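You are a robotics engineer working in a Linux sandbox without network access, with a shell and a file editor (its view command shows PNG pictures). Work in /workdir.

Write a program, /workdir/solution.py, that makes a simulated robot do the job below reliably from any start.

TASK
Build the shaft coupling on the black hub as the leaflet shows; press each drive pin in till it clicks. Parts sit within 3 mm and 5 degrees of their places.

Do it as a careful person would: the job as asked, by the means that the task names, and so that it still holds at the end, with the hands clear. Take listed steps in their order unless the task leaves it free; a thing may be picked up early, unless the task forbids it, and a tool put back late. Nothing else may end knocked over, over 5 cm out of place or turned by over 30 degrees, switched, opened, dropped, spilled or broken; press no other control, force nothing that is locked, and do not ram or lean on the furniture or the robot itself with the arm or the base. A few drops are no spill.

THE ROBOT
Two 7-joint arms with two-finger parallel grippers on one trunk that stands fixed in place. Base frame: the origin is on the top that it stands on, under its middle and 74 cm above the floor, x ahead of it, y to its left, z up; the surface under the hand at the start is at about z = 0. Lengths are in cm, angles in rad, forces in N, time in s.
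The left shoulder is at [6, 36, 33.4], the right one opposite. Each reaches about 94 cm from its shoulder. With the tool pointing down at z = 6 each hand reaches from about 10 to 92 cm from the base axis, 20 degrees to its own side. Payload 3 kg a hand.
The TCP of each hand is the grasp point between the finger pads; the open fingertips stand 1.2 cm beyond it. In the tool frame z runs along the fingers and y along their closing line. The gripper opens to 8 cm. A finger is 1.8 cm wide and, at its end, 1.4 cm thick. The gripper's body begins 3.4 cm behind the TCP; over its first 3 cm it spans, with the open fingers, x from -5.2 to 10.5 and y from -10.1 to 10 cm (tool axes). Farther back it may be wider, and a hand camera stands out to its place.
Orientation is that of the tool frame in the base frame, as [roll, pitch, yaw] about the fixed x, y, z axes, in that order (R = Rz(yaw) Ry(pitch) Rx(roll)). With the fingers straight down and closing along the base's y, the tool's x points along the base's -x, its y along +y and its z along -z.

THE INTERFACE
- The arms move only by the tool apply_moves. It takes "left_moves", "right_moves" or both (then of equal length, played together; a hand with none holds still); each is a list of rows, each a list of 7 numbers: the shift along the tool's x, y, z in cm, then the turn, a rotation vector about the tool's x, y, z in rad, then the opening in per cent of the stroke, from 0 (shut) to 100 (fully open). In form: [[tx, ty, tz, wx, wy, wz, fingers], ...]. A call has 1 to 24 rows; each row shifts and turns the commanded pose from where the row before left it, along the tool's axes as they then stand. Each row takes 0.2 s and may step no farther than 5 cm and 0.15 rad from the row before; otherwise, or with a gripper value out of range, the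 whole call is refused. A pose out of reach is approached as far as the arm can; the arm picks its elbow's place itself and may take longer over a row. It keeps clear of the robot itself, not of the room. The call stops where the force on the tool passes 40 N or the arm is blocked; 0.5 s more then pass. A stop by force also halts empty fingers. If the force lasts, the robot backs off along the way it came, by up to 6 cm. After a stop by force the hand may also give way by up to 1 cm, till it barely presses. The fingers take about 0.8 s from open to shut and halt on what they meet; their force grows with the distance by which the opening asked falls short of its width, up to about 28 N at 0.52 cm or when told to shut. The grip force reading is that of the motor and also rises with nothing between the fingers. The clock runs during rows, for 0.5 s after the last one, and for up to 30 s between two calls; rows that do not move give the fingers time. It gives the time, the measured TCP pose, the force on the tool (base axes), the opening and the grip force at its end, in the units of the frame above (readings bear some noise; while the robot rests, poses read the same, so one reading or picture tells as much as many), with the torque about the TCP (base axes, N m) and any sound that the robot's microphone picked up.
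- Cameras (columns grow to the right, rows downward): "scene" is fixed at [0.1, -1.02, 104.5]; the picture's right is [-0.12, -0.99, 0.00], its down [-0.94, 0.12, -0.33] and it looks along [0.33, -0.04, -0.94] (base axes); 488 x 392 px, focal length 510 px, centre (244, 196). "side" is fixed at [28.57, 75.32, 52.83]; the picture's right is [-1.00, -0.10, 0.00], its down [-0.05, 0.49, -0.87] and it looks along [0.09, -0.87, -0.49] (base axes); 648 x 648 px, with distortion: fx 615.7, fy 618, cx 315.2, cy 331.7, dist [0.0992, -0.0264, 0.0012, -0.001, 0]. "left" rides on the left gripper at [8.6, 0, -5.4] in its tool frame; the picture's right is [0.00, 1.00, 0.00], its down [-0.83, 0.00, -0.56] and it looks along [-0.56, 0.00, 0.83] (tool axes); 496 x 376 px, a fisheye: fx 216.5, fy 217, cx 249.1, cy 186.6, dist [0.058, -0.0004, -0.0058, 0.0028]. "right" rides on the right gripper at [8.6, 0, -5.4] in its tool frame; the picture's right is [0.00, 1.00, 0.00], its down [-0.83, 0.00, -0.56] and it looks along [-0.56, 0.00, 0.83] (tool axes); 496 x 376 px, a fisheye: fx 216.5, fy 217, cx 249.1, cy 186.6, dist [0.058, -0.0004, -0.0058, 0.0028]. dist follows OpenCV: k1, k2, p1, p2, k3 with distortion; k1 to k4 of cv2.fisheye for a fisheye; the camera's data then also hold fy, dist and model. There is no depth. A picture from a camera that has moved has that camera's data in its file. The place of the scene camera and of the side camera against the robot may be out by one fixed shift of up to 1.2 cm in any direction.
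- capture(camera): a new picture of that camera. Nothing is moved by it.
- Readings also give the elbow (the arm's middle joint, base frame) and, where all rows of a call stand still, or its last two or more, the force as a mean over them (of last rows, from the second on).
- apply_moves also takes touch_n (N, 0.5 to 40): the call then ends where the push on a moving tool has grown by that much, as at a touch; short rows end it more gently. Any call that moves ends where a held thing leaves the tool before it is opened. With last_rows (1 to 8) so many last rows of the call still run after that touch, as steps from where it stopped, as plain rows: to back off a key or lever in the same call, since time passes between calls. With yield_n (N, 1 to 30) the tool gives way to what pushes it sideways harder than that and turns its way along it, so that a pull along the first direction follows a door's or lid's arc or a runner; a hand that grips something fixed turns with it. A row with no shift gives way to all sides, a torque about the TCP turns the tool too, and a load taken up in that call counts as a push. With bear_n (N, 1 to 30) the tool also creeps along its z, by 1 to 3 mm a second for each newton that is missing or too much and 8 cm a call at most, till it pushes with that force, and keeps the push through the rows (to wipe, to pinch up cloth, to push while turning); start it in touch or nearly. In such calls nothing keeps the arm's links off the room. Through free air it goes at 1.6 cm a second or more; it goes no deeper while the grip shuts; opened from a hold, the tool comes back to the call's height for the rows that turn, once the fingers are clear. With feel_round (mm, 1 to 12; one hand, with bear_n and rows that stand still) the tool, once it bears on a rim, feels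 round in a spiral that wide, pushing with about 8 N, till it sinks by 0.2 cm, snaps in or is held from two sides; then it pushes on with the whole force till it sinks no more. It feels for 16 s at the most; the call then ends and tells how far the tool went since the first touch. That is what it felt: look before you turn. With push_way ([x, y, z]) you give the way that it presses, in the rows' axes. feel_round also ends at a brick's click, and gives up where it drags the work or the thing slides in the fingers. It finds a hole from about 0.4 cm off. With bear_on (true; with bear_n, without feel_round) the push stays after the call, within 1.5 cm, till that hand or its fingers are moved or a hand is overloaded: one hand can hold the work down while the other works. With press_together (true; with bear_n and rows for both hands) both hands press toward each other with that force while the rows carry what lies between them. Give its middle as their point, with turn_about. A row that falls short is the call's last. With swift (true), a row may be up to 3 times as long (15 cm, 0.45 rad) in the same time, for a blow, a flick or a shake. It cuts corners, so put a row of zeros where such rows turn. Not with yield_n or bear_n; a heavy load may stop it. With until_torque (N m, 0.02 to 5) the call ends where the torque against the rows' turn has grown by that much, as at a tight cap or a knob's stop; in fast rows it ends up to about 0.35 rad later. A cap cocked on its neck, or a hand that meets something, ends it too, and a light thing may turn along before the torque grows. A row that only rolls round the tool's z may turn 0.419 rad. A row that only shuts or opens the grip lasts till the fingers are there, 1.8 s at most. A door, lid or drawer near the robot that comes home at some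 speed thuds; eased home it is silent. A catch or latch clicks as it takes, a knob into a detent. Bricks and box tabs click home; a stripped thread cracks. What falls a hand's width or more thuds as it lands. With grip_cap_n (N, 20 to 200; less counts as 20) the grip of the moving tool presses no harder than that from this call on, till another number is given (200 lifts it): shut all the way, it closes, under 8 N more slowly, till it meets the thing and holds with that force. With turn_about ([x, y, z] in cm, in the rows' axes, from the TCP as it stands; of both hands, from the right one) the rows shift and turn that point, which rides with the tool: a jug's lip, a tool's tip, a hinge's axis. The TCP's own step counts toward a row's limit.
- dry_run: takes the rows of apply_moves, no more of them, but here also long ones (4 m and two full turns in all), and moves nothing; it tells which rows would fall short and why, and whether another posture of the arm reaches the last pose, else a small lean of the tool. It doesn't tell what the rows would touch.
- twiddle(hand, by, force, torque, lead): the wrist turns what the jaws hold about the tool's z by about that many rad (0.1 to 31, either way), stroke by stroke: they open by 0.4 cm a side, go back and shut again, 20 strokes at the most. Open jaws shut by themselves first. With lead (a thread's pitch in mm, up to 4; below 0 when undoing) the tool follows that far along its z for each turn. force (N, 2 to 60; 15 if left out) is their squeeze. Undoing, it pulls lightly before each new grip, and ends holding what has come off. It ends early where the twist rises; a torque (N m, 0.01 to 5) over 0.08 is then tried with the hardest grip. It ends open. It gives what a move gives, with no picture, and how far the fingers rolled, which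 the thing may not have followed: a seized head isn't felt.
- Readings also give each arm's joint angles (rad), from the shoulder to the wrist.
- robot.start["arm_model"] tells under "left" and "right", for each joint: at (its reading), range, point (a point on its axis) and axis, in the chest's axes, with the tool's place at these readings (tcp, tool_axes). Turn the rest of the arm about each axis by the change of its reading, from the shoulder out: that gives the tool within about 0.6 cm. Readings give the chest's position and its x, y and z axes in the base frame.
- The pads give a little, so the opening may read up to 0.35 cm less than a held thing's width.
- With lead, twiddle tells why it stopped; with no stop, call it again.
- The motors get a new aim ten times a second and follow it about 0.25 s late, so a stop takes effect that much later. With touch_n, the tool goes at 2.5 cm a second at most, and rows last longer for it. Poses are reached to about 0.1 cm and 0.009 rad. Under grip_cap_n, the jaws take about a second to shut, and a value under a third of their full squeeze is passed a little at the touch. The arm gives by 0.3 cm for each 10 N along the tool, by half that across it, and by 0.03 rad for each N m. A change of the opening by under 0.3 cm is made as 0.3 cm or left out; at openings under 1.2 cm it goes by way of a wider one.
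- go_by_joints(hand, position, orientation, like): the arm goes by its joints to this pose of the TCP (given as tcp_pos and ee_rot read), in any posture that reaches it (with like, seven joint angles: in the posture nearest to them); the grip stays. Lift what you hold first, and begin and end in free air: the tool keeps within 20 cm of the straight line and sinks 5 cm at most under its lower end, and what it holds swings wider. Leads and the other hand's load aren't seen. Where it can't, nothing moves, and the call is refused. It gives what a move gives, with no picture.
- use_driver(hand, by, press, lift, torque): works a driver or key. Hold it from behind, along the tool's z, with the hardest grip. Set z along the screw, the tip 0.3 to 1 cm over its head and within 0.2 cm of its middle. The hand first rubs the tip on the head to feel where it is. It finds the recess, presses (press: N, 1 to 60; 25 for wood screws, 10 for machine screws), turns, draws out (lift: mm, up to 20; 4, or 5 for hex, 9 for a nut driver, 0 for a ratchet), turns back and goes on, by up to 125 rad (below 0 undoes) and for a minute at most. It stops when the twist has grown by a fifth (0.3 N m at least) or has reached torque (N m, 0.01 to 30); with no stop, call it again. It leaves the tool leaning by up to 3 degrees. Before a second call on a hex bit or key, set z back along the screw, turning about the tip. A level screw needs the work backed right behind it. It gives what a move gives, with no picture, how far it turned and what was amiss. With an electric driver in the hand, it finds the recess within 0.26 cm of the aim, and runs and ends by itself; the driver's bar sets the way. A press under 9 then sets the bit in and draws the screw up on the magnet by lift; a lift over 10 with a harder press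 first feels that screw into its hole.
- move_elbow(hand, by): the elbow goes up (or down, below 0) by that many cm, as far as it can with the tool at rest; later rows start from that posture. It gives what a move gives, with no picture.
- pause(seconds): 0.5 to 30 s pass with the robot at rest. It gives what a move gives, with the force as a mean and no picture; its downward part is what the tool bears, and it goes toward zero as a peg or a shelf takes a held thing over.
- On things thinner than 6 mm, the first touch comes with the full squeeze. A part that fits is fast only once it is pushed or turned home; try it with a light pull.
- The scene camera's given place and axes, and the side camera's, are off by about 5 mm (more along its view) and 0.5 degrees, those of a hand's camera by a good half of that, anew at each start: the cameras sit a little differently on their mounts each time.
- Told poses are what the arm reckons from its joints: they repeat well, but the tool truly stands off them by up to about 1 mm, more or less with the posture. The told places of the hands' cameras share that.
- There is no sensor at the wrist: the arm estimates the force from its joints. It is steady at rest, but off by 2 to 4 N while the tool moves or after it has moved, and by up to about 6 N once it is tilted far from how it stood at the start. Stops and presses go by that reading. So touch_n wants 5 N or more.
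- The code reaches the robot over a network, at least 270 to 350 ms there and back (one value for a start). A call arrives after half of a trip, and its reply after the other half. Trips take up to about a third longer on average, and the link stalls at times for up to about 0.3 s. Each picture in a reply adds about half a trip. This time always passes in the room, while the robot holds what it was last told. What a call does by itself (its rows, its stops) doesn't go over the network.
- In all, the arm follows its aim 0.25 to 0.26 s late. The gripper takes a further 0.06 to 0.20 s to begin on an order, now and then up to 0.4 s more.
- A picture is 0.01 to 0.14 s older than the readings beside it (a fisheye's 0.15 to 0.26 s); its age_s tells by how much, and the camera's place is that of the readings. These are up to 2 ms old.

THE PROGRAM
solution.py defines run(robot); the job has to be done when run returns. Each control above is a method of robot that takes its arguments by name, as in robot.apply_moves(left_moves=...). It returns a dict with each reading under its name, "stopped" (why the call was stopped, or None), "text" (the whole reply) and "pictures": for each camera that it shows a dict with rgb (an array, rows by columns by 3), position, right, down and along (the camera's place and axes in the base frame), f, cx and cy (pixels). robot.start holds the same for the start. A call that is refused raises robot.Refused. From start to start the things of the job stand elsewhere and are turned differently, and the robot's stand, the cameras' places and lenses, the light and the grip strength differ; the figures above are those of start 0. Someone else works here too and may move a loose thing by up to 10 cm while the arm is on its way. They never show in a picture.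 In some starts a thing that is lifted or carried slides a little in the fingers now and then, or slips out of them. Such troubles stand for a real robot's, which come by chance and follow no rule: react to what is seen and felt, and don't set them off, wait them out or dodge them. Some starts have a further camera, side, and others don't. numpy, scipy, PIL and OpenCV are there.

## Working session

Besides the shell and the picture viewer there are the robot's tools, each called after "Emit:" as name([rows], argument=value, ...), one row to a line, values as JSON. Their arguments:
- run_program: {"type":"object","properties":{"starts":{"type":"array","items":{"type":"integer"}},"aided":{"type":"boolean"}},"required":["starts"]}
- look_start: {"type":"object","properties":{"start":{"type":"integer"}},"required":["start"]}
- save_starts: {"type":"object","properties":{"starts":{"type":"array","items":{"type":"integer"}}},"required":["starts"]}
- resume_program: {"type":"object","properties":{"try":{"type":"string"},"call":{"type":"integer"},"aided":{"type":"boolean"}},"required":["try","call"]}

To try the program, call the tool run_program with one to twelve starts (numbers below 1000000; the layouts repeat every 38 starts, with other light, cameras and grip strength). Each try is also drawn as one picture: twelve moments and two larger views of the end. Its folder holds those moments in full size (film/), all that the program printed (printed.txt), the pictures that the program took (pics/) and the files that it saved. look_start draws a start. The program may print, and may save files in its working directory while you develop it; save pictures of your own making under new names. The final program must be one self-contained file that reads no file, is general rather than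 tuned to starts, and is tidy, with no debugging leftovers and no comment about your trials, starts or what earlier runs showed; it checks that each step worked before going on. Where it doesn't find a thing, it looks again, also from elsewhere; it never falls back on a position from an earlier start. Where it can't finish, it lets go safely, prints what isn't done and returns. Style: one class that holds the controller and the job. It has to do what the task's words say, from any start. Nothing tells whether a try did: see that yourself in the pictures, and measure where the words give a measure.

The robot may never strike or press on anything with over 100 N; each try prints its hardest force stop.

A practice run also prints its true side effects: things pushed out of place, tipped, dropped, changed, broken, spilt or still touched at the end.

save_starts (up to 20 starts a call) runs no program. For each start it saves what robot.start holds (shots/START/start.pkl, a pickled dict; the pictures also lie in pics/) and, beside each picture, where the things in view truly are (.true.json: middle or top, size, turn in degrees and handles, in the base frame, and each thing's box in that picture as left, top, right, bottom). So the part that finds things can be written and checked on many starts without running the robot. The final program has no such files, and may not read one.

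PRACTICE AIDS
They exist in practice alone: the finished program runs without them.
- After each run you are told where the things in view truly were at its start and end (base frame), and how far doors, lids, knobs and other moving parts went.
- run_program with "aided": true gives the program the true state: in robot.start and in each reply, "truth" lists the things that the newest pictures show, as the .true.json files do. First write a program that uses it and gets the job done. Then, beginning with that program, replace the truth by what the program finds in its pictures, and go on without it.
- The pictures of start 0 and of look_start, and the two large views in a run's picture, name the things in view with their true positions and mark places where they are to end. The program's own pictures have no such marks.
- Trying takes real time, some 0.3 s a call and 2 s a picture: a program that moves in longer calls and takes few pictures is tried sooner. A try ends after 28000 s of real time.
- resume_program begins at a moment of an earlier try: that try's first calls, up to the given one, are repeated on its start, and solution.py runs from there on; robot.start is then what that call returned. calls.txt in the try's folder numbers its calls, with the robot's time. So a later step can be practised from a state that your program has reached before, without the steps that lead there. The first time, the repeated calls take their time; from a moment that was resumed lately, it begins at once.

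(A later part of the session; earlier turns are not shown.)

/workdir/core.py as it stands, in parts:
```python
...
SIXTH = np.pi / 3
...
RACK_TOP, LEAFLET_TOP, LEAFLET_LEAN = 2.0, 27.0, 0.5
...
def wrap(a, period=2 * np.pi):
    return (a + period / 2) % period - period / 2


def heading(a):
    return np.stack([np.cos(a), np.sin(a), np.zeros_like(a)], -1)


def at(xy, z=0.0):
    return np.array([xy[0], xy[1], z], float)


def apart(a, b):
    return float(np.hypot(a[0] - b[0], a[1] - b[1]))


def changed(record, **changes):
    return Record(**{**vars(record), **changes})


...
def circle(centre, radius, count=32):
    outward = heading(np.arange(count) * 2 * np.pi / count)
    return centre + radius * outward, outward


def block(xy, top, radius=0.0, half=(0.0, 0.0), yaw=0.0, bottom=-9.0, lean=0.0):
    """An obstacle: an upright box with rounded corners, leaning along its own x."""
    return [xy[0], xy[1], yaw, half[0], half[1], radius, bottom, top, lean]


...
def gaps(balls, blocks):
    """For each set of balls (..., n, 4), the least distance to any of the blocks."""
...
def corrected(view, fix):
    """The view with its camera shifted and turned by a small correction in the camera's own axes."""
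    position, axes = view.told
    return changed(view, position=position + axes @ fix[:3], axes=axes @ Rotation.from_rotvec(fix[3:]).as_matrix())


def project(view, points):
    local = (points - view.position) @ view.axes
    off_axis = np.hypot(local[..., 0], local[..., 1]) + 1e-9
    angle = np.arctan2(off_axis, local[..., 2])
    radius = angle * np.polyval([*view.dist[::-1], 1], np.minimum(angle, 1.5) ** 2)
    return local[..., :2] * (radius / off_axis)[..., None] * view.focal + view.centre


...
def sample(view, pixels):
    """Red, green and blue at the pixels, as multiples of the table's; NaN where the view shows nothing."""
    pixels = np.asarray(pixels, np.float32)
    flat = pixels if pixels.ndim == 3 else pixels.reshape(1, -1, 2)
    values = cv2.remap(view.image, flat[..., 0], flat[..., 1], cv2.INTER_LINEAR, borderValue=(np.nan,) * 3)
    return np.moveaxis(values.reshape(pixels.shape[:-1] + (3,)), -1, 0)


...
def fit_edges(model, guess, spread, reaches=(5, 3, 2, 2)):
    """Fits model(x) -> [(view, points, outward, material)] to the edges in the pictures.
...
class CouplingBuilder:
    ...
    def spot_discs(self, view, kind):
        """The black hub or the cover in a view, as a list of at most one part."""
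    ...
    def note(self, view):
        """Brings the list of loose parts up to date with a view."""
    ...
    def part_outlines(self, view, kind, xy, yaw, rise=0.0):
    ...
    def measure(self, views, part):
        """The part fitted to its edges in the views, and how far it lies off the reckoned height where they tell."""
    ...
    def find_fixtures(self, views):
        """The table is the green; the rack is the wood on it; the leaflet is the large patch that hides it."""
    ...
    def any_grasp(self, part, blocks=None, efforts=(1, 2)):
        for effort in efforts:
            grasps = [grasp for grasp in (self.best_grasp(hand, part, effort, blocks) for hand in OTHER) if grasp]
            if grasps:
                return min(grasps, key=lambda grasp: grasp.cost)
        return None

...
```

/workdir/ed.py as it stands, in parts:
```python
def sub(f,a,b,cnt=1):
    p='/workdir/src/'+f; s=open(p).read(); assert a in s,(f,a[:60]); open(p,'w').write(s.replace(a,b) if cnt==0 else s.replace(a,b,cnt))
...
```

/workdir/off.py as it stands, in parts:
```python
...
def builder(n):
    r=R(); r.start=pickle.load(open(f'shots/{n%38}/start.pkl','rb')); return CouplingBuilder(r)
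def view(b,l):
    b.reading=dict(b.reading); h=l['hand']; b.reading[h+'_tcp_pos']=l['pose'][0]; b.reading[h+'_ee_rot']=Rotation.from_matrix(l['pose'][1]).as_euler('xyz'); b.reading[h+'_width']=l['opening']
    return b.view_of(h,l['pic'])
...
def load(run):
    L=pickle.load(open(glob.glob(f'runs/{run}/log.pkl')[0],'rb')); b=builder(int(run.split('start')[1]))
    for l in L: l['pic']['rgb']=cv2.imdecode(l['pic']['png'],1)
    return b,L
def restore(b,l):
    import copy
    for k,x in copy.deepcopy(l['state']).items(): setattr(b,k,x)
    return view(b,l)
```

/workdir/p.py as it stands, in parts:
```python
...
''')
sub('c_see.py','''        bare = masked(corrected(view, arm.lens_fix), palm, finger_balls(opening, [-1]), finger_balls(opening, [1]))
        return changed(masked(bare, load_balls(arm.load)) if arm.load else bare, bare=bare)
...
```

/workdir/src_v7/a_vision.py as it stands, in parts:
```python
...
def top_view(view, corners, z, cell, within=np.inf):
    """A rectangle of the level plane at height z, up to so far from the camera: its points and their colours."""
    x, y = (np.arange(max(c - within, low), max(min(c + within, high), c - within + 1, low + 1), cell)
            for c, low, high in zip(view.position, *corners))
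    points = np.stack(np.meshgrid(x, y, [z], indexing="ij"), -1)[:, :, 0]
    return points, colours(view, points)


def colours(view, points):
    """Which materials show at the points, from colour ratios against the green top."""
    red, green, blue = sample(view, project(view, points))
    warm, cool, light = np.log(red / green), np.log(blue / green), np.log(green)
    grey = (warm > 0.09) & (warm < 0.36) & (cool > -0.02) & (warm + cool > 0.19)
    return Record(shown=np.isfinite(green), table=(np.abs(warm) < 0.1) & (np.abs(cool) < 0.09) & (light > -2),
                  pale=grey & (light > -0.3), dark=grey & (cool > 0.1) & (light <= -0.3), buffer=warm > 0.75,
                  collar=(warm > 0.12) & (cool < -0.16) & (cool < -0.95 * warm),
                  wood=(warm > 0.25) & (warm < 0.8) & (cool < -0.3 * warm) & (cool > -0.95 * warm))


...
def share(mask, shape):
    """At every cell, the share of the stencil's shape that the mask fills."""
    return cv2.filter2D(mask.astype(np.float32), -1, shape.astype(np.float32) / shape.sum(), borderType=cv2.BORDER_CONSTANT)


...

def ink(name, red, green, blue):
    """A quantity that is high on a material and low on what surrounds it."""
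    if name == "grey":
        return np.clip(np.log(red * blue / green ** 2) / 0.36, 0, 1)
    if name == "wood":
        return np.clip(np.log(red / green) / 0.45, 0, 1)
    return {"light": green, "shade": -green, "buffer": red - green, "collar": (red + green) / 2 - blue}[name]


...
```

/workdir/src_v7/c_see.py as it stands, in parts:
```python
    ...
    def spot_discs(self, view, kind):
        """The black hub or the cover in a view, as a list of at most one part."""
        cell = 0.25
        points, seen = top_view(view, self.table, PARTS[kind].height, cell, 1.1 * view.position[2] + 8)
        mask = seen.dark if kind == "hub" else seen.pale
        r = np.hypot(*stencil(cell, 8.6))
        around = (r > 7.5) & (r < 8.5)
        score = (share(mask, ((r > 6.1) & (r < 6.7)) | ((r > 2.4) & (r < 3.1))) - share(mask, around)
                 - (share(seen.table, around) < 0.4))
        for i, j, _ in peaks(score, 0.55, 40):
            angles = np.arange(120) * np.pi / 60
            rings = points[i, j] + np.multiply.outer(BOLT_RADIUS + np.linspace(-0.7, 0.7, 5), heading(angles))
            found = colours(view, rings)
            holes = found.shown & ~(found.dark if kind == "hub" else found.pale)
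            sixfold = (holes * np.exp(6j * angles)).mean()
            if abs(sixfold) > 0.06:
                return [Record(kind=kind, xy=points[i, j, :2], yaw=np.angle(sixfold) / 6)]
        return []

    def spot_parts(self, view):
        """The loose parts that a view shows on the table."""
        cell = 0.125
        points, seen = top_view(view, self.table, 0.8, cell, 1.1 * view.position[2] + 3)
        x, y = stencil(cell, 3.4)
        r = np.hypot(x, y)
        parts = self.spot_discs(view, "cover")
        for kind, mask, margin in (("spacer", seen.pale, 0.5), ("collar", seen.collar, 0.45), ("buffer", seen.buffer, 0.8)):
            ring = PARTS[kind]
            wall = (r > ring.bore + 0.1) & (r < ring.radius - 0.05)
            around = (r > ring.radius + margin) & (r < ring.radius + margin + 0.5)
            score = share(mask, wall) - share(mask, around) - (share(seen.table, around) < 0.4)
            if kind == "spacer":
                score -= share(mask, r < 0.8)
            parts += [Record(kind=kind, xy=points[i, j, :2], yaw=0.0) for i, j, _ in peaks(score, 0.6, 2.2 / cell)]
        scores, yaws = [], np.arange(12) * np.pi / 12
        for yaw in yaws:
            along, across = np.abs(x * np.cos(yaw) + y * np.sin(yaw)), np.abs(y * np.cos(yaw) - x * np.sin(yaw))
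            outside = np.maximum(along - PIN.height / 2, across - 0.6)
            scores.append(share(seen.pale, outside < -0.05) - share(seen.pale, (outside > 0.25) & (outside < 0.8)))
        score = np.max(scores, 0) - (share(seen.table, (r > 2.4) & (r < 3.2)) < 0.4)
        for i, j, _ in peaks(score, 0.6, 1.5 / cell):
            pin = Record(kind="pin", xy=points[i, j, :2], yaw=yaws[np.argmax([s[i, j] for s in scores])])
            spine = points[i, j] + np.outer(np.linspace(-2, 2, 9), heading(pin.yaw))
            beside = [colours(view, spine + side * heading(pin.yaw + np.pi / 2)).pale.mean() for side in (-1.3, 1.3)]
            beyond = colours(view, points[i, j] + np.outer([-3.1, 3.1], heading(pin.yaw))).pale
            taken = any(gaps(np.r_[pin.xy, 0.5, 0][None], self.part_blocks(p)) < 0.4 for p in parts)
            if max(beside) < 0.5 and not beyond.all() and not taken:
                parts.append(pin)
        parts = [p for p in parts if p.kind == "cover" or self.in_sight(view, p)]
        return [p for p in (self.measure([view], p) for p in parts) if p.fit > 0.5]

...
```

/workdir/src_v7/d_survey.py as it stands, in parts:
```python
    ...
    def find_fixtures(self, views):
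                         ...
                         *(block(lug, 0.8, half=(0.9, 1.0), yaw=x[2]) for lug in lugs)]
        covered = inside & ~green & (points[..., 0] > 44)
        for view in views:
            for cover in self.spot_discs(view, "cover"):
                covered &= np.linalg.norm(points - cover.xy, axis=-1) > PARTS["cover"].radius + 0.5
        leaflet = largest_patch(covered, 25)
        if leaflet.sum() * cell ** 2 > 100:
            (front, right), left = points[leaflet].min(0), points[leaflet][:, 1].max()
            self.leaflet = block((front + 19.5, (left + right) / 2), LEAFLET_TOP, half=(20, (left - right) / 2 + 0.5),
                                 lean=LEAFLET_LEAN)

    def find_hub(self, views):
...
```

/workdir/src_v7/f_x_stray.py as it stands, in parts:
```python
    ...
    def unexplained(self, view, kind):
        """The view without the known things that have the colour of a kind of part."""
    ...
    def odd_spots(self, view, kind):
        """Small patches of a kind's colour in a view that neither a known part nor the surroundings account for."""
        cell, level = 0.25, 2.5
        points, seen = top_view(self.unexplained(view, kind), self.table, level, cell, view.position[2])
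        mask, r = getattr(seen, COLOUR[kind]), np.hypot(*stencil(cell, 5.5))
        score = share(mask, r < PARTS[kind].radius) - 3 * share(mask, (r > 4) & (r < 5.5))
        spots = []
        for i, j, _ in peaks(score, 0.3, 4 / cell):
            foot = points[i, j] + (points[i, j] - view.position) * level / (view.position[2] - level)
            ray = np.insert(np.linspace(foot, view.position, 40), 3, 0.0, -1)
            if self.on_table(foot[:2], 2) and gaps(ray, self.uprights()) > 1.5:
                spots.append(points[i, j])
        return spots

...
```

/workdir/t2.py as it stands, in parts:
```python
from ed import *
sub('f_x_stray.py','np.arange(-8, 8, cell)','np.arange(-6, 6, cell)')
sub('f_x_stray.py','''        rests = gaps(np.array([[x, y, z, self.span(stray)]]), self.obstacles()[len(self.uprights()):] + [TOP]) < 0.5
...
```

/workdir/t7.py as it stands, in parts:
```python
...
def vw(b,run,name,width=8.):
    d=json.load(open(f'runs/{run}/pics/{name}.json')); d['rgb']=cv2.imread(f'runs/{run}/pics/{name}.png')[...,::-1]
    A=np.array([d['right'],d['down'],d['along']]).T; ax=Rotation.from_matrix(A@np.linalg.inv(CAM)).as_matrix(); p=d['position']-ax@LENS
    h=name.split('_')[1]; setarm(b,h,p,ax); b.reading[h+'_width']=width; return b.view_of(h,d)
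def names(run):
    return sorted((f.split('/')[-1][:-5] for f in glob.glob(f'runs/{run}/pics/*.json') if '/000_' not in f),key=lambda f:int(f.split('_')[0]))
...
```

```bash
cd /workdir && cat t7.py t8.py t9.py off.py; cat proxy.py | head -120; cat build.sh final.sh; ls runs/028_start135 | head; cat runs/028_start135/printed.txt | head -60
```

```text
from off import *
import json
CAM=np.array([[0,1,0],[-.83,0,-.56],[-.56,0,.83]]).T
def setarm(b,hand,p,ax,q=None):
    q=b.easiest(hand,p,ax)[0] if q is None else q
    b.reading=dict(b.reading); b.reading[hand+'_tcp_pos']=p; b.reading[hand+'_ee_rot']=Rotation.from_matrix(ax).as_euler('xyz'); b.reading[hand+'_joint angles']=q; b.arms[hand].aim=(p,ax)
def vw(b,run,name,width=8.):
    d=json.load(open(f'runs/{run}/pics/{name}.json')); d['rgb']=cv2.imread(f'runs/{run}/pics/{name}.png')[...,::-1]
    A=np.array([d['right'],d['down'],d['along']]).T; ax=Rotation.from_matrix(A@np.linalg.inv(CAM)).as_matrix(); p=d['position']-ax@LENS
    h=name.split('_')[1]; setarm(b,h,p,ax); b.reading[h+'_width']=width; return b.view_of(h,d)
def names(run):
    return sorted((f.split('/')[-1][:-5] for f in glob.glob(f'runs/{run}/pics/*.json') if '/000_' not in f),key=lambda f:int(f.split('_')[0]))
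if __name__=='__main__':
    run='028_start135'
    r=R(); r.start=pickle.load(open('shots/135/start.pkl','rb')); b=CouplingBuilder(r)
    V=[vw(b,run,n) for n in names(run)[:8]]; b.find_fixtures(V); print(b.leaflet,b.table)
    v=vw(b,run,'236_right'); p,ax=v.tool; print('tilt',np.arcsin(ax[2,0]),'final',p+5.5*ax[:,2],ax.T@([49.9,12.3,.7]-(p+5.5*ax[:,2])))
    b.parts=[]; im=mosaic(b,V,cell=1/8); cv2.imwrite('v/b.png',im[:300])
from t7 import *
run='028_start135'
r=R(); r.start=pickle.load(open('shots/135/start.pkl','rb')); b=CouplingBuilder(r)
V=[vw(b,run,n) for n in names(run)[:8]]; b.find_fixtures(V); b.find_hub=None
b.hub=Record(kind='hub',xy=np.array([31.9,2.1]),yaw=np.radians(-89)); b.stacks=[['pin']]*4+[[]]*2+[['spacer']]
for v in V: b.note(v)
b.parts=[p for p in b.parts if p.kind not in('pin','spacer')]
b.note(vw(b,run,'232_right',3))
pin=b.nearest(b.parts,'pin',(50,12),3)
from t8 import *
P=np.array([55.9,7.4,.7]); ims=[]
for n in names(run):
    if int(n.split('_')[0])<240: continue
    d=json.load(open(f'runs/{run}/pics/{n}.json'))
    if apart(d['position'],P)>1.25*d['position'][2]: continue
    v=vw(b,run,n,8.)
    if not colours(v,circle(P,2.,12)[0]).shown.all(): continue
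    m=b.measure([v],Record(kind='pin',xy=P[:2]+[-.2,.2],yaw=np.pi/2))
    if len(ims)<16:
        print(n,v.position.round(),m.xy,round(wrap(m.yaw),2),round(m.fit,2),b.in_sight(v,m))
        pts,seen=top_view(v,[(52,1),(59,14)],0.8,1/14)
        c=np.moveaxis(sample(v,project(v,pts)),0,-1); im=np.clip(np.nan_to_num(c)*[80,98,83],0,255).astype(np.uint8)[...,::-1]
        k=np.dstack([seen.pale,seen.table,seen.dark]).astype(np.uint8)*200
        im=np.vstack([im[::-1],k[::-1]]).copy(); cv2.putText(im,n,(2,12),0,.4,(0,255,255),1); ims.append(im)
while len(ims)%8: ims.append(0*ims[0])
cv2.imwrite('v/b.png',np.vstack([np.hstack(ims[i:i+8]) for i in range(0,len(ims),8)]))
from core import *; from tools import *
import time,glob,collections
np.set_printoptions(precision=3,suppress=True,linewidth=170)
class R: pass
def builder(n):
    r=R(); r.start=pickle.load(open(f'shots/{n%38}/start.pkl','rb')); return CouplingBuilder(r)
def view(b,l):
    b.reading=dict(b.reading); h=l['hand']; b.reading[h+'_tcp_pos']=l['pose'][0]; b.reading[h+'_ee_rot']=Rotation.from_matrix(l['pose'][1]).as_euler('xyz'); b.reading[h+'_width']=l['opening']
    return b.view_of(h,l['pic'])
def draw(v,outs,rgb,k=3):
    im=cv2.resize(rgb[...,::-1],None,fx=k,fy=k,interpolation=cv2.INTER_CUBIC)
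    for o in outs:
        for u in project(v,o[1]): cv2.circle(im,tuple(((u+.5)*k-.5).round().astype(int).tolist()),1,(255,0,255),-1)
    return im
def mosaic(b,V,z=0,cell=1/6):
    x,y=np.meshgrid(np.arange(80,-5,-cell),np.arange(62,-62,-cell),indexing='ij'); P=np.dstack([x,y,0*x+z]); best=np.full(x.shape,1e9); im=np.zeros(P.shape)
    for v in V:
        c=np.moveaxis(sample(v,project(v,P)),0,-1); d=np.linalg.norm(P-v.position,axis=-1); d[~np.isfinite(c[...,0])]=1e9
        m=d<best; best[m]=d[m]; im[m]=c[m]
    im=np.clip(im*[80,98,83],0,255).astype(np.uint8)[...,::-1].copy()
    for k in b.obstacles():
        g=gaps(np.c_[P.reshape(-1,3)+[0,0,.1],np.zeros(x.size)][:,None],[k]).reshape(x.shape)
        cs,_=cv2.findContours((g<0).astype(np.uint8),cv2.RETR_LIST,cv2.CHAIN_APPROX_NONE); cv2.drawContours(im,cs,-1,(255,0,255),1)
    return im
def load(run):
    L=pickle.load(open(glob.glob(f'runs/{run}/log.pkl')[0],'rb')); b=builder(int(run.split('start')[1]))
    for l in L: l['pic']['rgb']=cv2.imdecode(l['pic']['png'],1)
    return b,L
def restore(b,l):
    import copy
    for k,x in copy.deepcopy(l['state']).items(): setattr(b,k,x)
    return view(b,l)


import pickle, time, traceback
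class Proxy:
    def __init__(s,robot):
        s._r=robot; s.start=robot.start; s.Refused=robot.Refused; s.out=open('out.txt','w',buffering=1); s.n=0; s.truth=robot.start.get('truth'); s.b=None; s.wall={}; s.t0=time.time()
    def watch(s,b):
        import copy
        s.b=b; s.L=[]; old=b.view_of; oldm=b.measure
        def view_of(hand,pic):
            p=dict(pic); p['png']=cv2.imencode('.png',p.pop('rgb'))[1]
            s.L.append(dict(n=s.n,who=s.who,hand=hand,pic=p,pose=b.pose(hand),opening=b.reading[hand+'_width'],truth=s.truth,state=copy.deepcopy({k:getattr(b,k) for k in('arms','parts','hub','stacks','rack','leaflet','table')})))
            return old(hand,pic)
        def measure(views,part):
            import sys
            r=oldm(views,part); f=sys._getframe(1); f=f.f_back if f.f_code.co_name[0]=='<' else f
            if f.f_code.co_name not in('spot_parts','find_hub'): s.note('     m',part.kind,len(views),r.xy.round(2),round(r.yaw,3),'rise',round(r.rise,2),'fit',round(r.fit,2),s.off(r))
            return r
        b.view_of=view_of; b.measure=measure
    def off(s,r):
        if not s.truth: return ''
        t=min(s.truth,key=lambda t:apart(t['centre'],r.xy))
        return ('err',(r.xy-t['centre'][:2]).round(2).tolist()) if apart(t['centre'],r.xy)<1.5 else ''
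    def fitted(s,kind,xy):
        T=[t for t in s.truth or [] if {'cover':'driven'}.get(kind,kind) in t['name'] and apart(t['centre'],xy)<3]
        return [(np.round(np.array(t['centre'])-at(xy),2).tolist(),t['tilt']) for t in T]
    def save(s): s.note('WALL',s.wall,time.time()-s.t0,time.process_time(),time.ctime(s.t0)); pickle.dump(s.L,open('log.pkl','wb'))
    def note(s,*a): print(*a,file=s.out)
    def __getattr__(s,name):
        def f(**k):
            import sys
            fr=sys._getframe(1); who=[]
            while fr and fr.f_code.co_name not in('run','build'):
                if fr.f_code.co_name[0]!='<': who.append(fr.f_code.co_name)
                fr=fr.f_back
            who=s.who='/'.join(who[::-1])
            h=k.get('hand') or k.get('camera') or ('left' if 'left_moves' in k else 'right')
            t0=time.time()
            try: r=getattr(s._r,name)(**k)
            except s.Refused as e:
                s.note('   REFUSED',who,h,np.round(k.get('position',0),1),np.round(k.get('like',0),2),str(e)[:150]); raise
            s.wall[name]=s.wall.get(name,0)+time.time()-t0; s.n+=1; s.truth=r.get('truth',s.truth)
            if name=='pause': s.note(s.n,who,'PAUSE',r['left_width'],r['left_grip_force'],r['right_width'],r['right_grip_force']); return r
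            if name=='capture': s.note(s.n,who,h,'PIC'); return r
            ex=[l[:170] for l in r['text'].split('\n') if not l.startswith(('left_','right_','chest','time','left joints','right joints','stops so','head pan'))]
            if name=='dry_run': s.note(s.n,who,h,ex); return r
            s.note(s.n,r['time_s'],who,h[0],r[h+'_tcp_pos'],'F',r[h+'_contact_force'],'w',r[h+'_width'],r[h+'_grip_force'],*([np.round(r[h+'_joint angles'],1)] if name=='go_by_joints' else []),*ex,s.inhand(r,h))
            return r
        return f
    def inhand(s,r,h):
        if not s.truth or not s.b or not s.b.arms[h].load: return ''
        p=np.array(r[h+'_tcp_pos']); R=Rotation.from_euler('xyz',r[h+'_ee_rot']).as_matrix()
        t=min(s.truth,key=lambda t:np.linalg.norm(t['centre']-p))
        return f"<{t['name'][-6:]} {np.round(R.T@(t['centre']-p),2)} {t['tilt']}>" if np.linalg.norm(t['centre']-p)<4 else ''
#!/bin/bash
# build.sh [extra files]: assemble solution.py from src/
cd /workdir
python3 - "$@" <<'PY'
import sys,glob
head=open('src/a_head.py').read(); i=head.index('\n\nclass CouplingBuilder')
s=head[:i]+open('src/a_vision.py').read()+head[i:]+''.join(open(f).read() for f in sorted(glob.glob('src/[b-y]_*.py')))
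open('core.py','w').write(s)
for f in sys.argv[1:]: s+=open(f).read()
if len(sys.argv)>1: open('solution.py','w').write(s)
PY
#!/bin/bash
# final.sh: the tidy solution.py, without the logging calls
cd /workdir; ./build.sh
grep -v 'self.robot.note(' core.py > solution.py
printf '\n\ndef run(robot):\n    CouplingBuilder(robot).build()\n' >> solution.py
python3 -c "import solution"
calls.txt
film
film.png
pics
printed.txt
solution.py
Trouble: the right hand has not got hold of the pin
Trouble: the pin slipped out of the right hand
Trouble: no pin is to be seen
Trouble: no pin is to be seen
Trouble: no pin is to be seen
Trouble: no pin is to be seen
Trouble: no pin is to be seen
Trouble: no pin is to be seen
Trouble: no pin is to be seen
Giving up: fit fails time after time
Not fitted: pin, collar, collar, collar, collar, collar, collar, buffer, buffer, buffer, buffer, buffer, buffer, cover
```

```bash
cd /workdir && cat exp.py; cat exp_drop.py | head -80; cat ed.py; cat t6.py
```

```text
def run(robot):
    robot=Proxy(robot); b=CouplingBuilder(robot); robot.watch(b)
    try: b.build()
    except Exception: robot.note(traceback.format_exc()); print(traceback.format_exc()[-400:])
    robot.save()

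class Tester(CouplingBuilder):
    def maybe_drop(self, hand, p):
        key=(sum(map(len,self.stacks)))
        if key in self.dropped or self.rng.random()>p: return
        self.dropped.add(key); kind=self.arms[hand].load.kind
        where=self.rng.choice(['hub','hub','hub','hub','rack','cover','table','part'])
        cover=[q for q in self.parts if q.kind=='cover']; others=[q for q in self.parts if q.kind!='cover' and 20<q.xy[0]<50]
        if kind=='cover': return
        if where=='cover' and (not cover or COLOUR[kind]=='pale') or where=='part' and not others: where='hub'
        d=heading(self.rng.uniform(0,7))
        target={'hub':lambda:at(self.hub.xy)+d*7*np.sqrt(self.rng.random()),'rack':lambda:at(self.rack[0][:2])+d*3,'cover':lambda:at(cover[0].xy)+d*4.5,
                'table':lambda:at(self.free_spots(Record(kind='collar'))[0]),'part':lambda:at(others[self.rng.integers(len(others))].xy)+d*1.0}[where]()
        d=heading(self.rng.uniform(0,7)); z=13.0 if kind!='pin' else 14.0
        c=self.costs(hand,np.tile(target+z*UP-3*d,(24,1)),downward(AZIMUTHS),finger_balls(3.0),self.obstacles(),0)+self.costs(hand,np.tile(target+z*UP+3*d,(24,1)),downward(AZIMUTHS),finger_balls(3.0),self.obstacles(),0)
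        if np.isinf(c.min()): return
        self.travel(hand,target+z*UP-3*d,downward(AZIMUTHS[c.argmin()]))
        self.robot.note('DROP',kind,where,target.round(1),'hub',self.hub.xy.round(1))
        self.arms[hand].opening=PARTS[kind].width+1.5
        self.move(hand,target+z*UP+3*d,step=2.0,rest=2)
    def seat(self,hand,index):
        self.maybe_drop(hand,0.1 if self.arms[hand].load.kind=='pin' else 0.17); super().seat(hand,index)
    def hand_over(self,giver):
        self.maybe_drop(giver,0.1); return super().hand_over(giver)
    def rescue(self,kind,views):
        if self.lost:
            T=[(np.round(t['centre'],1).tolist(),t['tilt']) for t in self.robot.truth or [] if kind in t['name'] and apart(t['centre'],self.lost.xy)<14 and not (t['tilt']<5 and any(apart(t['centre'],self.site(i))<0.6 for i in HOLES))]
            self.robot.note('LANDED',kind,'missing',self.missing(kind),T)
        return super().rescue(kind,views)
    def persist(self,step,*a):
        try: super().persist(step,*a)
        except RuntimeError as e:
            self.robot.note('GAVEUP',e); print('GAVEUP',e,a); self.lost=None; self.fails+=1
            if self.fails>=1: raise

TRIES=14
def run(robot):
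    seed=int(abs(robot.start['left_tcp_pos'][0])*1000+abs(robot.start['right_tcp_pos'][1])*100)+SEED
    robot=Proxy(robot); b=Tester(robot); robot.watch(b); b.rng=np.random.default_rng(seed); b.dropped=set(); b.fails=0
    import builtins
    said=[]; globals()['print']=lambda *a,**k: builtins.print(*a,**k) if k or not str(a[0]).startswith('Trouble') else None
    try: b.build()
    except Exception: robot.note(traceback.format_exc()); print(traceback.format_exc()[-400:])
    robot.save()
SEED=1
def sub(f,a,b,cnt=1):
    p='/workdir/src/'+f; s=open(p).read(); assert a in s,(f,a[:60]); open(p,'w').write(s.replace(a,b) if cnt==0 else s.replace(a,b,cnt))
def fn(f,name,new):
    import re
    p='/workdir/src/'+f; s=open(p).read(); m=re.search(r'^( *)(@staticmethod\n *)?def '+name+r'\(',s,re.M); assert m,name
    ind=m.group(1); e=re.compile(r'\n+(?= {0,%d}[^ \n])'%len(ind)).search(s,s.index(':\n',m.end()))
    j=e.start() if e else len(s.rstrip('\n'))
    open(p,'w').write(s[:m.start()]+new.strip('\n')+s[j:] if new.strip() else s[:m.start()].rstrip('\n')+s[j:])
from off import *
import re
for d in sorted(glob.glob('runs/02[1-7]_start*')):
    try: lines=open(d+'/out.txt').read().splitlines()
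    except FileNotFoundError: continue
    L=None
    for i,l in enumerate(lines):
        if 'pick/grip/close_on/set_fingers' in l and 'close_on' not in lines[i-1]:
            m=[x for x in lines[i-8:i] if ' m pin 2' in x or ' m pin 1' in x]
            w=float(re.search(r' w ([\d.]+)',l).group(1))
            if L is None: L=pickle.load(open(d+'/log.pkl','rb'))
            n=int(l.split()[0]); e=[x for x in L if x['n']<n][-1]; p,ax=e['pose']
            if not(5.1<e['opening']<5.35 or 5.85<e['opening']<6.07) or not m: continue
            pin=np.array([float(x) for x in re.search(r'\[(.*?)\]',m[-1]).group(1).split()]); yaw=float(m[-1].split(']')[1].split()[0])
            pos=np.array(eval(re.search(r'\[.*?\]',l).group(0)))
            loc=ax.T@(at(pin,.7)-pos)
            nxt=[re.search(r' w ([\d.]+ [\d.]+)',x).group(1) for x in lines[i:i+3] if ' w ' in x]
            bad=any('TROUBLE' in x for x in lines[i:i+9])
            print(d[5:],n,'tilt',round(np.arcsin(ax[2,0]),2),'z',pos[2],'pin in tool',loc.round(2),'skew',round(wrap(azimuth_of(ax)-yaw-np.pi/2,np.pi),2),nxt,'BAD' if bad else '')
```

```bash
cd /workdir && cat > t11.py <<'EOF'
from t7 import *
import sys
for run in sorted(glob.glob('runs/028_start*')):
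    run=run[5:]; n=int(run.split('start')[1])
    b=builder(n)
    N=names(run); V=[vw(b,run,k) for k in N[:8]]; b.find_fixtures(V)
    L=b.leaflet; front=L[0]-20
    ys=np.linspace(-.85,.85,24)
    def model(x):
        P=np.c_[x[0]+x[1]*ys*L[4],L[1]+ys*L[4],0*ys]
        return [(v,P,np.tile([-1.,0,0],(len(P),1)),'grey') for v in V if abs(v.position[1]-L[1])<30 and v.position[0]>20]
    x,fit=fit_edges(model,[front+.5,0],[.5,.02],(8,5,3,2))
    print(run,round(front,2),round(L[1],1),round(L[4],1),x,round(fit,2),len(model(x)))
EOF
python3 t11.py; ls shots | head -80 | tr '\n' ' '; python3 - <<'EOF'
import json,glob
for n in (0,1,2,135):
    f=sorted(glob.glob(f'/workdir/shots/{n}/pics/*scene*.true.json'))
    if f:
        d=json.load(open(f[0])); print(n,[ (t['name'],t.get('centre'),t.get('size'),t.get('turn')) for t in (d if isinstance(d,list) else d.get('things',[])) if not any(k in t['name'] for k in('pin','collar','buffer'))])
EOF
```

```text
028_start135 56.0 1.9 21.4 [56.259  0.005] 0.88 2
028_start136 56.75 12.0 21.5 [57.002 -0.004] 0.79 6
028_start137 51.75 7.1 21.1 [52.059 -0.007] 0.75 4
028_start138 56.5 14.1 21.1 [56.911  0.007] 0.78 5
028_start139 57.25 -8.2 21.2 [57.002  0.015] 0.84 2
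028_start140 57.25 -8.0 21.2 [57.469 -0.018] 0.64 4
028_start141 52.0 6.9 21.6 [52.157 -0.01 ] 0.83 4
028_start142 45.5 3.8 21.8 [45.809 -0.025] 0.47 4
028_start143 57.0 1.8 21.5 [57.163 -0.029] 0.56 4
028_start144 56.0 2.2 21.5 [56.168  0.003] 0.98 2
028_start145 52.5 -3.2 21.5 [52.228  0.004] 0.92 3
028_start146 57.0 1.8 21.5 [57.051 -0.015] 0.7 2
0 1 10 11 115 12 13 135 14 15 16 17 18 19 2 20 21 22 23 24 25 26 27 28 29 3 30 31 32 33 34 35 36 37 38 39 4 5 6 7 8 9 0 [('driving hub', [27.9, -8.6, 2.7], [13.6, 13.6, 5.4], None), ('nylon spacer', [51.7, -5.0, 0.5], [4.6, 4.6, 0.9], None), ('driven hub', [38.9, -42.5, 2.3], [13.6, 13.6, 4.6], None)]
1 [('driving hub', [17.7, 14.2, 2.7], [13.6, 13.6, 5.4], None), ('nylon spacer', [43.5, 13.2, 0.5], [4.6, 4.6, 0.9], None), ('driven hub', [40.1, -9.2, 2.3], [13.6, 13.6, 4.6], None)]
2 [('driving hub', [31.7, -9.2, 2.7], [13.6, 13.6, 5.4], None), ('nylon spacer', [45.2, -3.7, 0.5], [4.6, 4.6, 0.9], None), ('driven hub', [42.2, -36.5, 2.3], [13.6, 13.6, 4.6], None)]
135 [('driving hub', [32.0, 2.0, 2.7], [13.6, 13.6, 5.4], None), ('nylon spacer', [43.8, 2.3, 0.5], [4.6, 4.6, 0.9], None), ('driven hub', [37.2, -14.1, 2.3], [13.6, 13.6, 4.6], None)]
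```

```bash
cd /workdir && ls runs | tr '\n' ' ' | cut -c1-3000; cat > t11.py <<'EOF'
from off import *
import sys
for run in sorted(glob.glob('runs/02[47]_start*')):
    run=run[5:]
    try: b,L=load(run)
    except Exception as e: continue
    last=[l for l in L if 'survey' not in l['who']][0]
    restore(b,last); b.arms['left'].load=b.arms['right'].load=None
    V=[view(b,l) for l in L[:8]]
    M=b.leaflet; front=M[0]-20
    ys=np.linspace(-.85,.85,24)
    def model(x):
        P=np.c_[x[0]+x[1]*ys*M[4],M[1]+ys*M[4],0*ys]
        return [(v,P,np.tile([-1.,0,0],(len(P),1)),'grey') for v in V if abs(v.position[1]-M[1])<30 and v.position[0]>20]
    x,fit=fit_edges(model,[front+.5,0],[.5,.02],(8,5,3,2))
    print(run,int(run.split('start')[1])%38,round(front,2),round(M[1],1),round(M[4],1),x,round(x[0]-front,2),round(fit,2),len(model(x)))
EOF
python3 t11.py
```

```text
003_start0 004_start0 005_start0 006_start0 007_start1 007_start2 007_start3 007_start4 007_start5 007_start6 007_start7 007_start8 008_start0 009_start0 010_start10 010_start2 010_start3 010_start9 011_start0 012_start0 013_start0 013_start3 013_start9 014_start10 014_start17 014_start6 014_start7 015_start6 016_start6 017_start0 017_start3 017_start4 017_start6 017_start7 017_start9 018_start1 018_start10 018_start11 018_start13 018_start14 018_start18 018_start19 018_start2 018_start26 018_start27 018_start5 018_start8 019_start28 020_start1 020_start10 020_start13 020_start14 020_start19 020_start2 020_start26 020_start27 020_start28 020_start5 020_start6 020_start8 021_start12 021_start15 021_start16 021_start17 021_start20 021_start21 021_start22 021_start23 021_start24 021_start25 021_start29 021_start30 022_start0 022_start28 022_start3 022_start31 022_start32 022_start33 022_start34 022_start35 022_start36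 022_start37 022_start4 022_start7 023_start47 023_start49 023_start56 023_start69 023_start70 023_start71 023_start72 023_start73 023_start74 023_start75 023_start76 023_start80 024_start100 024_start101 024_start102 024_start103 024_start104 024_start105 024_start106 024_start107 024_start108 024_start109 024_start110 024_start111 025_start112 025_start113 025_start114 025_start115 025_start116 025_start117 025_start118 025_start119 025_start120 025_start121 025_start122 025_start123 027_start124 027_start125 027_start126 027_start127 027_start128 027_start129 027_start130 027_start131 027_start132 027_start133 027_start134 027_start153 028_start135 028_start136 028_start137 028_start138 028_start139 028_start140 028_start141 028_start142 028_start143 028_start144 028_start145 028_start146 
024_start100 24 56.5 14.1 21.4 [56.678  0.011] 0.18 0.82 4
024_start101 25 56.75 -8.1 21.6 [56.951  0.005] 0.2 0.97 3
024_start102 26 56.75 -7.6 21.6 [57.097  0.005] 0.35 0.74 2
024_start103 27 51.5 7.1 21.4 [51.946 -0.001] 0.45 0.9 2
024_start104 28 45.25 3.8 21.5 [45.617 -0.01 ] 0.37 0.85 3
024_start105 29 56.75 2.1 21.4 [57.096 -0.002] 0.35 0.95 2
024_start106 30 56.0 2.9 21.4 [56.317  0.009] 0.32 0.82 2
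024_start107 31 51.75 -2.9 21.6 [52.122  0.002] 0.37 0.91 4
024_start108 32 56.75 2.1 21.9 [57.069 -0.   ] 0.32 0.88 2
024_start109 33 56.75 1.9 21.4 [57.184 -0.003] 0.43 0.79 4
024_start110 34 56.75 12.1 21.6 [57.105  0.001] 0.36 0.85 4
024_start111 35 51.75 -3.0 21.5 [52.119 -0.005] 0.37 0.9 3
027_start124 10 57.0 2.2 21.5 [57.372 -0.006] 0.37 0.96 3
027_start125 11 51.5 2.0 21.5 [51.95  -0.003] 0.45 0.97 2
027_start126 12 56.75 12.2 21.5 [57.071 -0.004] 0.32 0.93 4
027_start127 13 51.75 7.0 21.5 [52.13   0.004] 0.38 0.94 4
027_start128 14 56.75 -3.2 21.5 [57.161 -0.009] 0.41 0.92 3
027_start129 15 56.75 2.0 21.5 [57.061 -0.002] 0.31 0.98 2
027_start130 16 56.25 -6.9 21.6 [56.341  0.016] 0.09 0.97 2
027_start131 17 56.25 5.8 21.8 [56.576 -0.001] 0.33 0.78 4
027_start132 18 54.0 0.5 21.5 [54.571  0.024] 0.57 0.91 3
027_start133 19 49.75 -2.0 21.5 [50.637 -0.037] 0.89 0.93 3
027_start134 20 57.0 -7.9 21.6 [57.349 -0.004] 0.35 0.78 4
027_start153 1 50.5 14.5 21.5 [50.998  0.019] 0.5 0.75 5
```

```bash
cd /workdir && cat > e3.py <<'EOF'
from ed import *
sub('a_vision.py','''def colours(view, points):''','''def shadow(view, points):
    """Where the lines of sight through the points meet the table."""
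    return points + (points - view.position) * points[..., 2:] / (view.position[2] - points[..., 2:])


def colours(view, points):''')
sub('a_vision.py','''def ink(name''','''def foot_outline(middle, yaw, half):
    """The straight line in which a board that faces against `yaw` meets the table."""
    along = np.outer(np.linspace(-half, half, 24), heading(yaw + np.pi / 2))
    return at(middle) + along, 0 * along - heading(yaw)


def ink(name''')
sub('d_survey.py' if 'self.leaflet = block((front' in open('src/d_survey.py').read() else 'c_see.py','''            self.leaflet = block((front + 19.5, (left + right) / 2), LEAFLET_TOP, half=(20, (left - right) / 2 + 0.5),
                                 lean=LEAFLET_LEAN)
''','''            middle, half = (left + right) / 2, (left - right) / 2
            near = [view for view in views if apart(view.position, (front, middle)) < 45]
            x, fit = fit_edges(lambda x: [(v, *foot_outline((x[0], middle), x[1], 0.85 * half), "grey") for v in near or views],
                               [front, 0], [0.5, 0.02], (8, 5, 3, 2))
            front, yaw = x if fit > 0.6 else (front - 0.5, 0.0)
            self.leaflet = block(at((front, middle)) + 19.9 * heading(yaw), LEAFLET_TOP, half=(20, half + 0.5), yaw=yaw,
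                                 lean=LEAFLET_LEAN)
''')
sub('c_see.py','''    def spot_parts(self, view):
        """The loose parts that a view shows on the table."""
        cell = 0.125
        points, seen = top_view(view, self.table, 0.8, cell, 1.1 * view.position[2] + 3)
''','''    def pale_at(self, view, points):
        """Where something pale other than the leaflet shows at the points."""
        behind = np.insert(shadow(view, points)[..., None, :], 3, 0.0, -1)
        return colours(view, points).pale & (gaps(behind, [self.leaflet]) > 0)

    def spot_parts(self, view):
        """The loose parts that a view shows on the table."""
        cell = 0.125
        points, seen = top_view(view, self.table, 0.8, cell, 1.1 * view.position[2] + 3)
        pale = self.pale_at(view, points)
''')
sub('c_see.py','(("spacer", seen.pale, 0.5)','(("spacer", pale, 0.5)')
sub('c_see.py','share(seen.pale, outside < -0.05) - share(seen.pale, (outside > 0.25) & (outside < 0.8))','share(pale, outside < -0.05) - share(pale, (outside > 0.25) & (outside < 0.8))')
sub('c_see.py','colours(view, spine + side * heading(pin.yaw + np.pi / 2)).pale.mean()','self.pale_at(view, spine + side * heading(pin.yaw + np.pi / 2)).mean()')
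sub('c_see.py','colours(view, points[i, j] + np.outer([-3.1, 3.1], heading(pin.yaw))).pale','self.pale_at(view, points[i, j] + np.outer([-3.1, 3.1], heading(pin.yaw)))')
sub('f_x_stray.py','''        cell, level = 0.25, 2.5
        points, seen = top_view(self.unexplained(view, kind), self.table, level, cell, view.position[2])''','''        cell = 0.25
        points, seen = top_view(self.unexplained(view, kind), self.table, 2.5, cell, view.position[2])''')
sub('f_x_stray.py','foot = points[i, j] + (points[i, j] - view.position) * level / (view.position[2] - level)','foot = shadow(view, points[i, j])')
EOF
python3 e3.py && ./build.sh && cat > t12.py <<'EOF'
from t8 import *
print(np.round(b.leaflet,3))
P=np.array([55.9,7.4,.7])
for n in names(run):
    if int(n.split('_')[0])<240: continue
    d=json.load(open(f'runs/{run}/pics/{n}.json'))
    if apart(d['position'],P)>1.25*d['position'][2]: continue
    v=vw(b,run,n,8.)
    if not colours(v,circle(P,2.,12)[0]).shown.all(): continue
    if int(n.split('_')[0])>600: break
    print(n,v.position.round(),[(p.xy.round(2),round(wrap(p.yaw),2),round(p.fit,2)) for p in b.spot_parts(v) if p.kind=='pin' and p.xy[0]>52])
pin=Record(kind='pin',xy=P[:2],yaw=np.pi/2)
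t=time.time(); print(b.any_grasp(pin),time.time()-t)
EOF
python3 t12.py
```

```text
[76.101  1.654 -0.011 20.    21.375  0.    -9.    27.     0.5  ]
249_left [50. 12. 28.] [(array([55.51,  7.71]), np.float64(1.78), np.float64(0.58)), (array([54.5, -0.2]), np.float64(2.32), np.float64(0.65))]
327_right [ 48. -40.  40.] []
337_left [45. 14. 40.] [(array([55.42,  7.63]), np.float64(-1.48), np.float64(0.59)), (array([54.73,  1.03]), np.float64(-1.79), np.float64(0.59))]
339_left [48. 40. 40.] [(array([55.33,  7.17]), np.float64(1.82), np.float64(0.84))]
341_left [28. 42. 40.] []
410_left [62. 34. 32.] [(array([55.54,  6.99]), np.float64(1.84), np.float64(0.8)), (array([56.89, 47.54]), np.float64(-1.57), np.float64(0.62)), (array([72.88, 43.23]), np.float64(-2.07), np.float64(0.56))]
424_right [39. -4. 19.] []
438_left [33.  3. 19.] []
457_right [34.  1. 19.] []
482_right [ 48. -40.  40.] []
491_left [45. 14. 40.] [(array([55.43,  7.55]), np.float64(1.76), np.float64(0.62))]
493_left [48. 40. 40.] [(array([55.29,  7.17]), np.float64(1.78), np.float64(0.68))]
496_left [28. 42. 40.] []
544_left [62. 34. 32.] [(array([55.57,  7.11]), np.float64(1.84), np.float64(0.82))]
553_left [40.  1. 20.] []
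556_left [35.  8. 19.] []
572_left [35.  4. 19.] []
579_right [35.  0. 19.] []
namespace(hand='right', turn=-1.5707963267948966, tilt=0.95, width=4.5, opening=6.0, room=0.5, offset=array([-0.   ,  0.55 ,  1.743]), cost=np.float64(11.596475757389156)) 0.4007120132446289
```

```bash
cd /workdir && cat > t8.py <<'EOF'
from t7 import *
def offline(run):
    n=int(run.split('start')[1]); b=builder(n); N=names(run)
    V=[vw(b,run,k) for k in N[:8]]; b.find_fixtures(V)
    found=[b.measure([v],h) for v in V for h in b.spot_discs(v,'hub')]; b.hub=min((h for h in found if h.fit>.35),key=lambda h:h.range)
    for hand,NN in (('left',N[8:12]),('right',N[12:16])):
        assert all(hand in k for k in NN),NN
        views=[vw(b,run,k) for k in NN]; places=[]
        for v in views:
            b.hub=max((b.measure([v],g) for g in [b.hub]+[changed(h,yaw=b.hub.yaw+wrap(h.yaw-b.hub.yaw,SIXTH)) for h in b.spot_discs(v,'hub')]),key=lambda h:h.fit); places.append(b.hub.xy)
        x,fit=fit_edges(lambda x:[o for v in views for o in b.part_outlines(corrected(v,x[4:]),"hub",x[:2],*x[2:4])],[*np.mean(places[1:],0),b.hub.yaw,0,*b.arms[hand].lens_fix],[0.5,0.5,0.1,0.03,0.3,0.3,0.3,0.005,0.005,0.005],(16,12,8,5,3,2,2))
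        b.arms[hand].lens_fix=x[4:]; b.hub=changed(b.hub,xy=x[:2],yaw=x[2],rise=x[3]); assert fit>.7,fit
    V=[corrected(v,b.arms[v.hand].lens_fix) for v in V]; b.find_fixtures(V)
    for v in V: b.note(v)
    return b,V
run='028_start135'
b,V=offline(run)
b.stacks=[['pin']]*5+[[]]+[['spacer']]
b.parts=[p for p in b.parts if p.kind not in('pin','spacer')]
EOF
cat >> t12.py <<'EOF'
print(b.table,[(p.kind,p.xy.round(1)) for p in b.parts])
ims=[]
for n,c in (('249_left',(52,-6)),('337_left',(52,-6)),('410_left',(52,35))):
    v=vw(b,run,n,8.); pts,seen=top_view(v,[(c[0]-2,c[1]),(c[0]+24,c[1]+20)],0.8,1/16)
    c=np.moveaxis(sample(v,project(v,pts)),0,-1); im=np.clip(np.nan_to_num(c)*[80,98,83],0,255).astype(np.uint8)[...,::-1]
    k=np.dstack([b.pale_at(v,pts),seen.table,seen.pale]).astype(np.uint8)*200
    ims.append(np.vstack([im[::-1,::-1],k[::-1,::-1]]))
cv2.imwrite('v/b.png',np.hstack(ims))
EOF
python3 t12.py
```

```text
[76.304  1.871 -0.013 20.    21.625  0.    -9.    27.     0.5  ]
249_left [50. 12. 28.] [(array([55.82,  7.63]), np.float64(-1.46), np.float64(0.6))]
327_right [ 48. -40.  40.] []
337_left [45. 14. 40.] [(array([55.73,  7.7 ]), np.float64(-1.48), np.float64(0.61)), (array([55.06,  1.16]), np.float64(-1.79), np.float64(0.58))]
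339_left [48. 40. 40.] [(array([55.67,  7.77]), np.float64(1.82), np.float64(0.86))]
341_left [28. 42. 40.] [(array([55.55,  8.11]), np.float64(1.79), np.float64(0.78))]
410_left [62. 34. 32.] [(array([55.74,  7.54]), np.float64(1.84), np.float64(0.8))]
424_right [38. -3. 19.] []
438_left [33.  3. 19.] []
457_right [34.  1. 19.] []
482_right [ 48. -40.  40.] []
491_left [45. 14. 40.] [(array([55.74,  7.64]), np.float64(1.76), np.float64(0.64))]
493_left [48. 40. 40.] [(array([55.62,  7.75]), np.float64(1.78), np.float64(0.68))]
496_left [28. 42. 40.] [(array([55.59,  7.91]), np.float64(1.81), np.float64(0.78))]
544_left [62. 34. 32.] [(array([55.76,  7.66]), np.float64(1.85), np.float64(0.84))]
553_left [40.  0. 20.] []
556_left [36.  8. 19.] []
572_left [35.  4. 19.] []
579_right [35.  1. 19.] []
namespace(hand='right', turn=-1.5707963267948966, tilt=0.65, width=4.5, opening=6.0, room=0.5, offset=array([-0.  ,  0.55,  1.67]), cost=np.float64(8.05248387218353)) 0.4492223262786865
[[ -7.5  -60.  ]
 [ 77.25  64.25]] [('cover', array([ 37.2, -13.8])), ('collar', array([19. ,  8.5])), ('collar', array([42.8, 17.2])), ('collar', array([49.5,  2.7])), ('buffer', array([ 25.8, -15.2])), ('buffer', array([18.1, -7.9])), ('buffer', array([ 24.9, -31.9])), ('buffer', array([10.1, -8.2])), ('buffer', array([ 10.5, -22.4])), ('buffer', array([ 43.7, -27.2])), ('collar', array([22.4, 19.2])), ('collar', array([49.8, 18.5])), ('collar', array([48.8, 33.8]))]
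```

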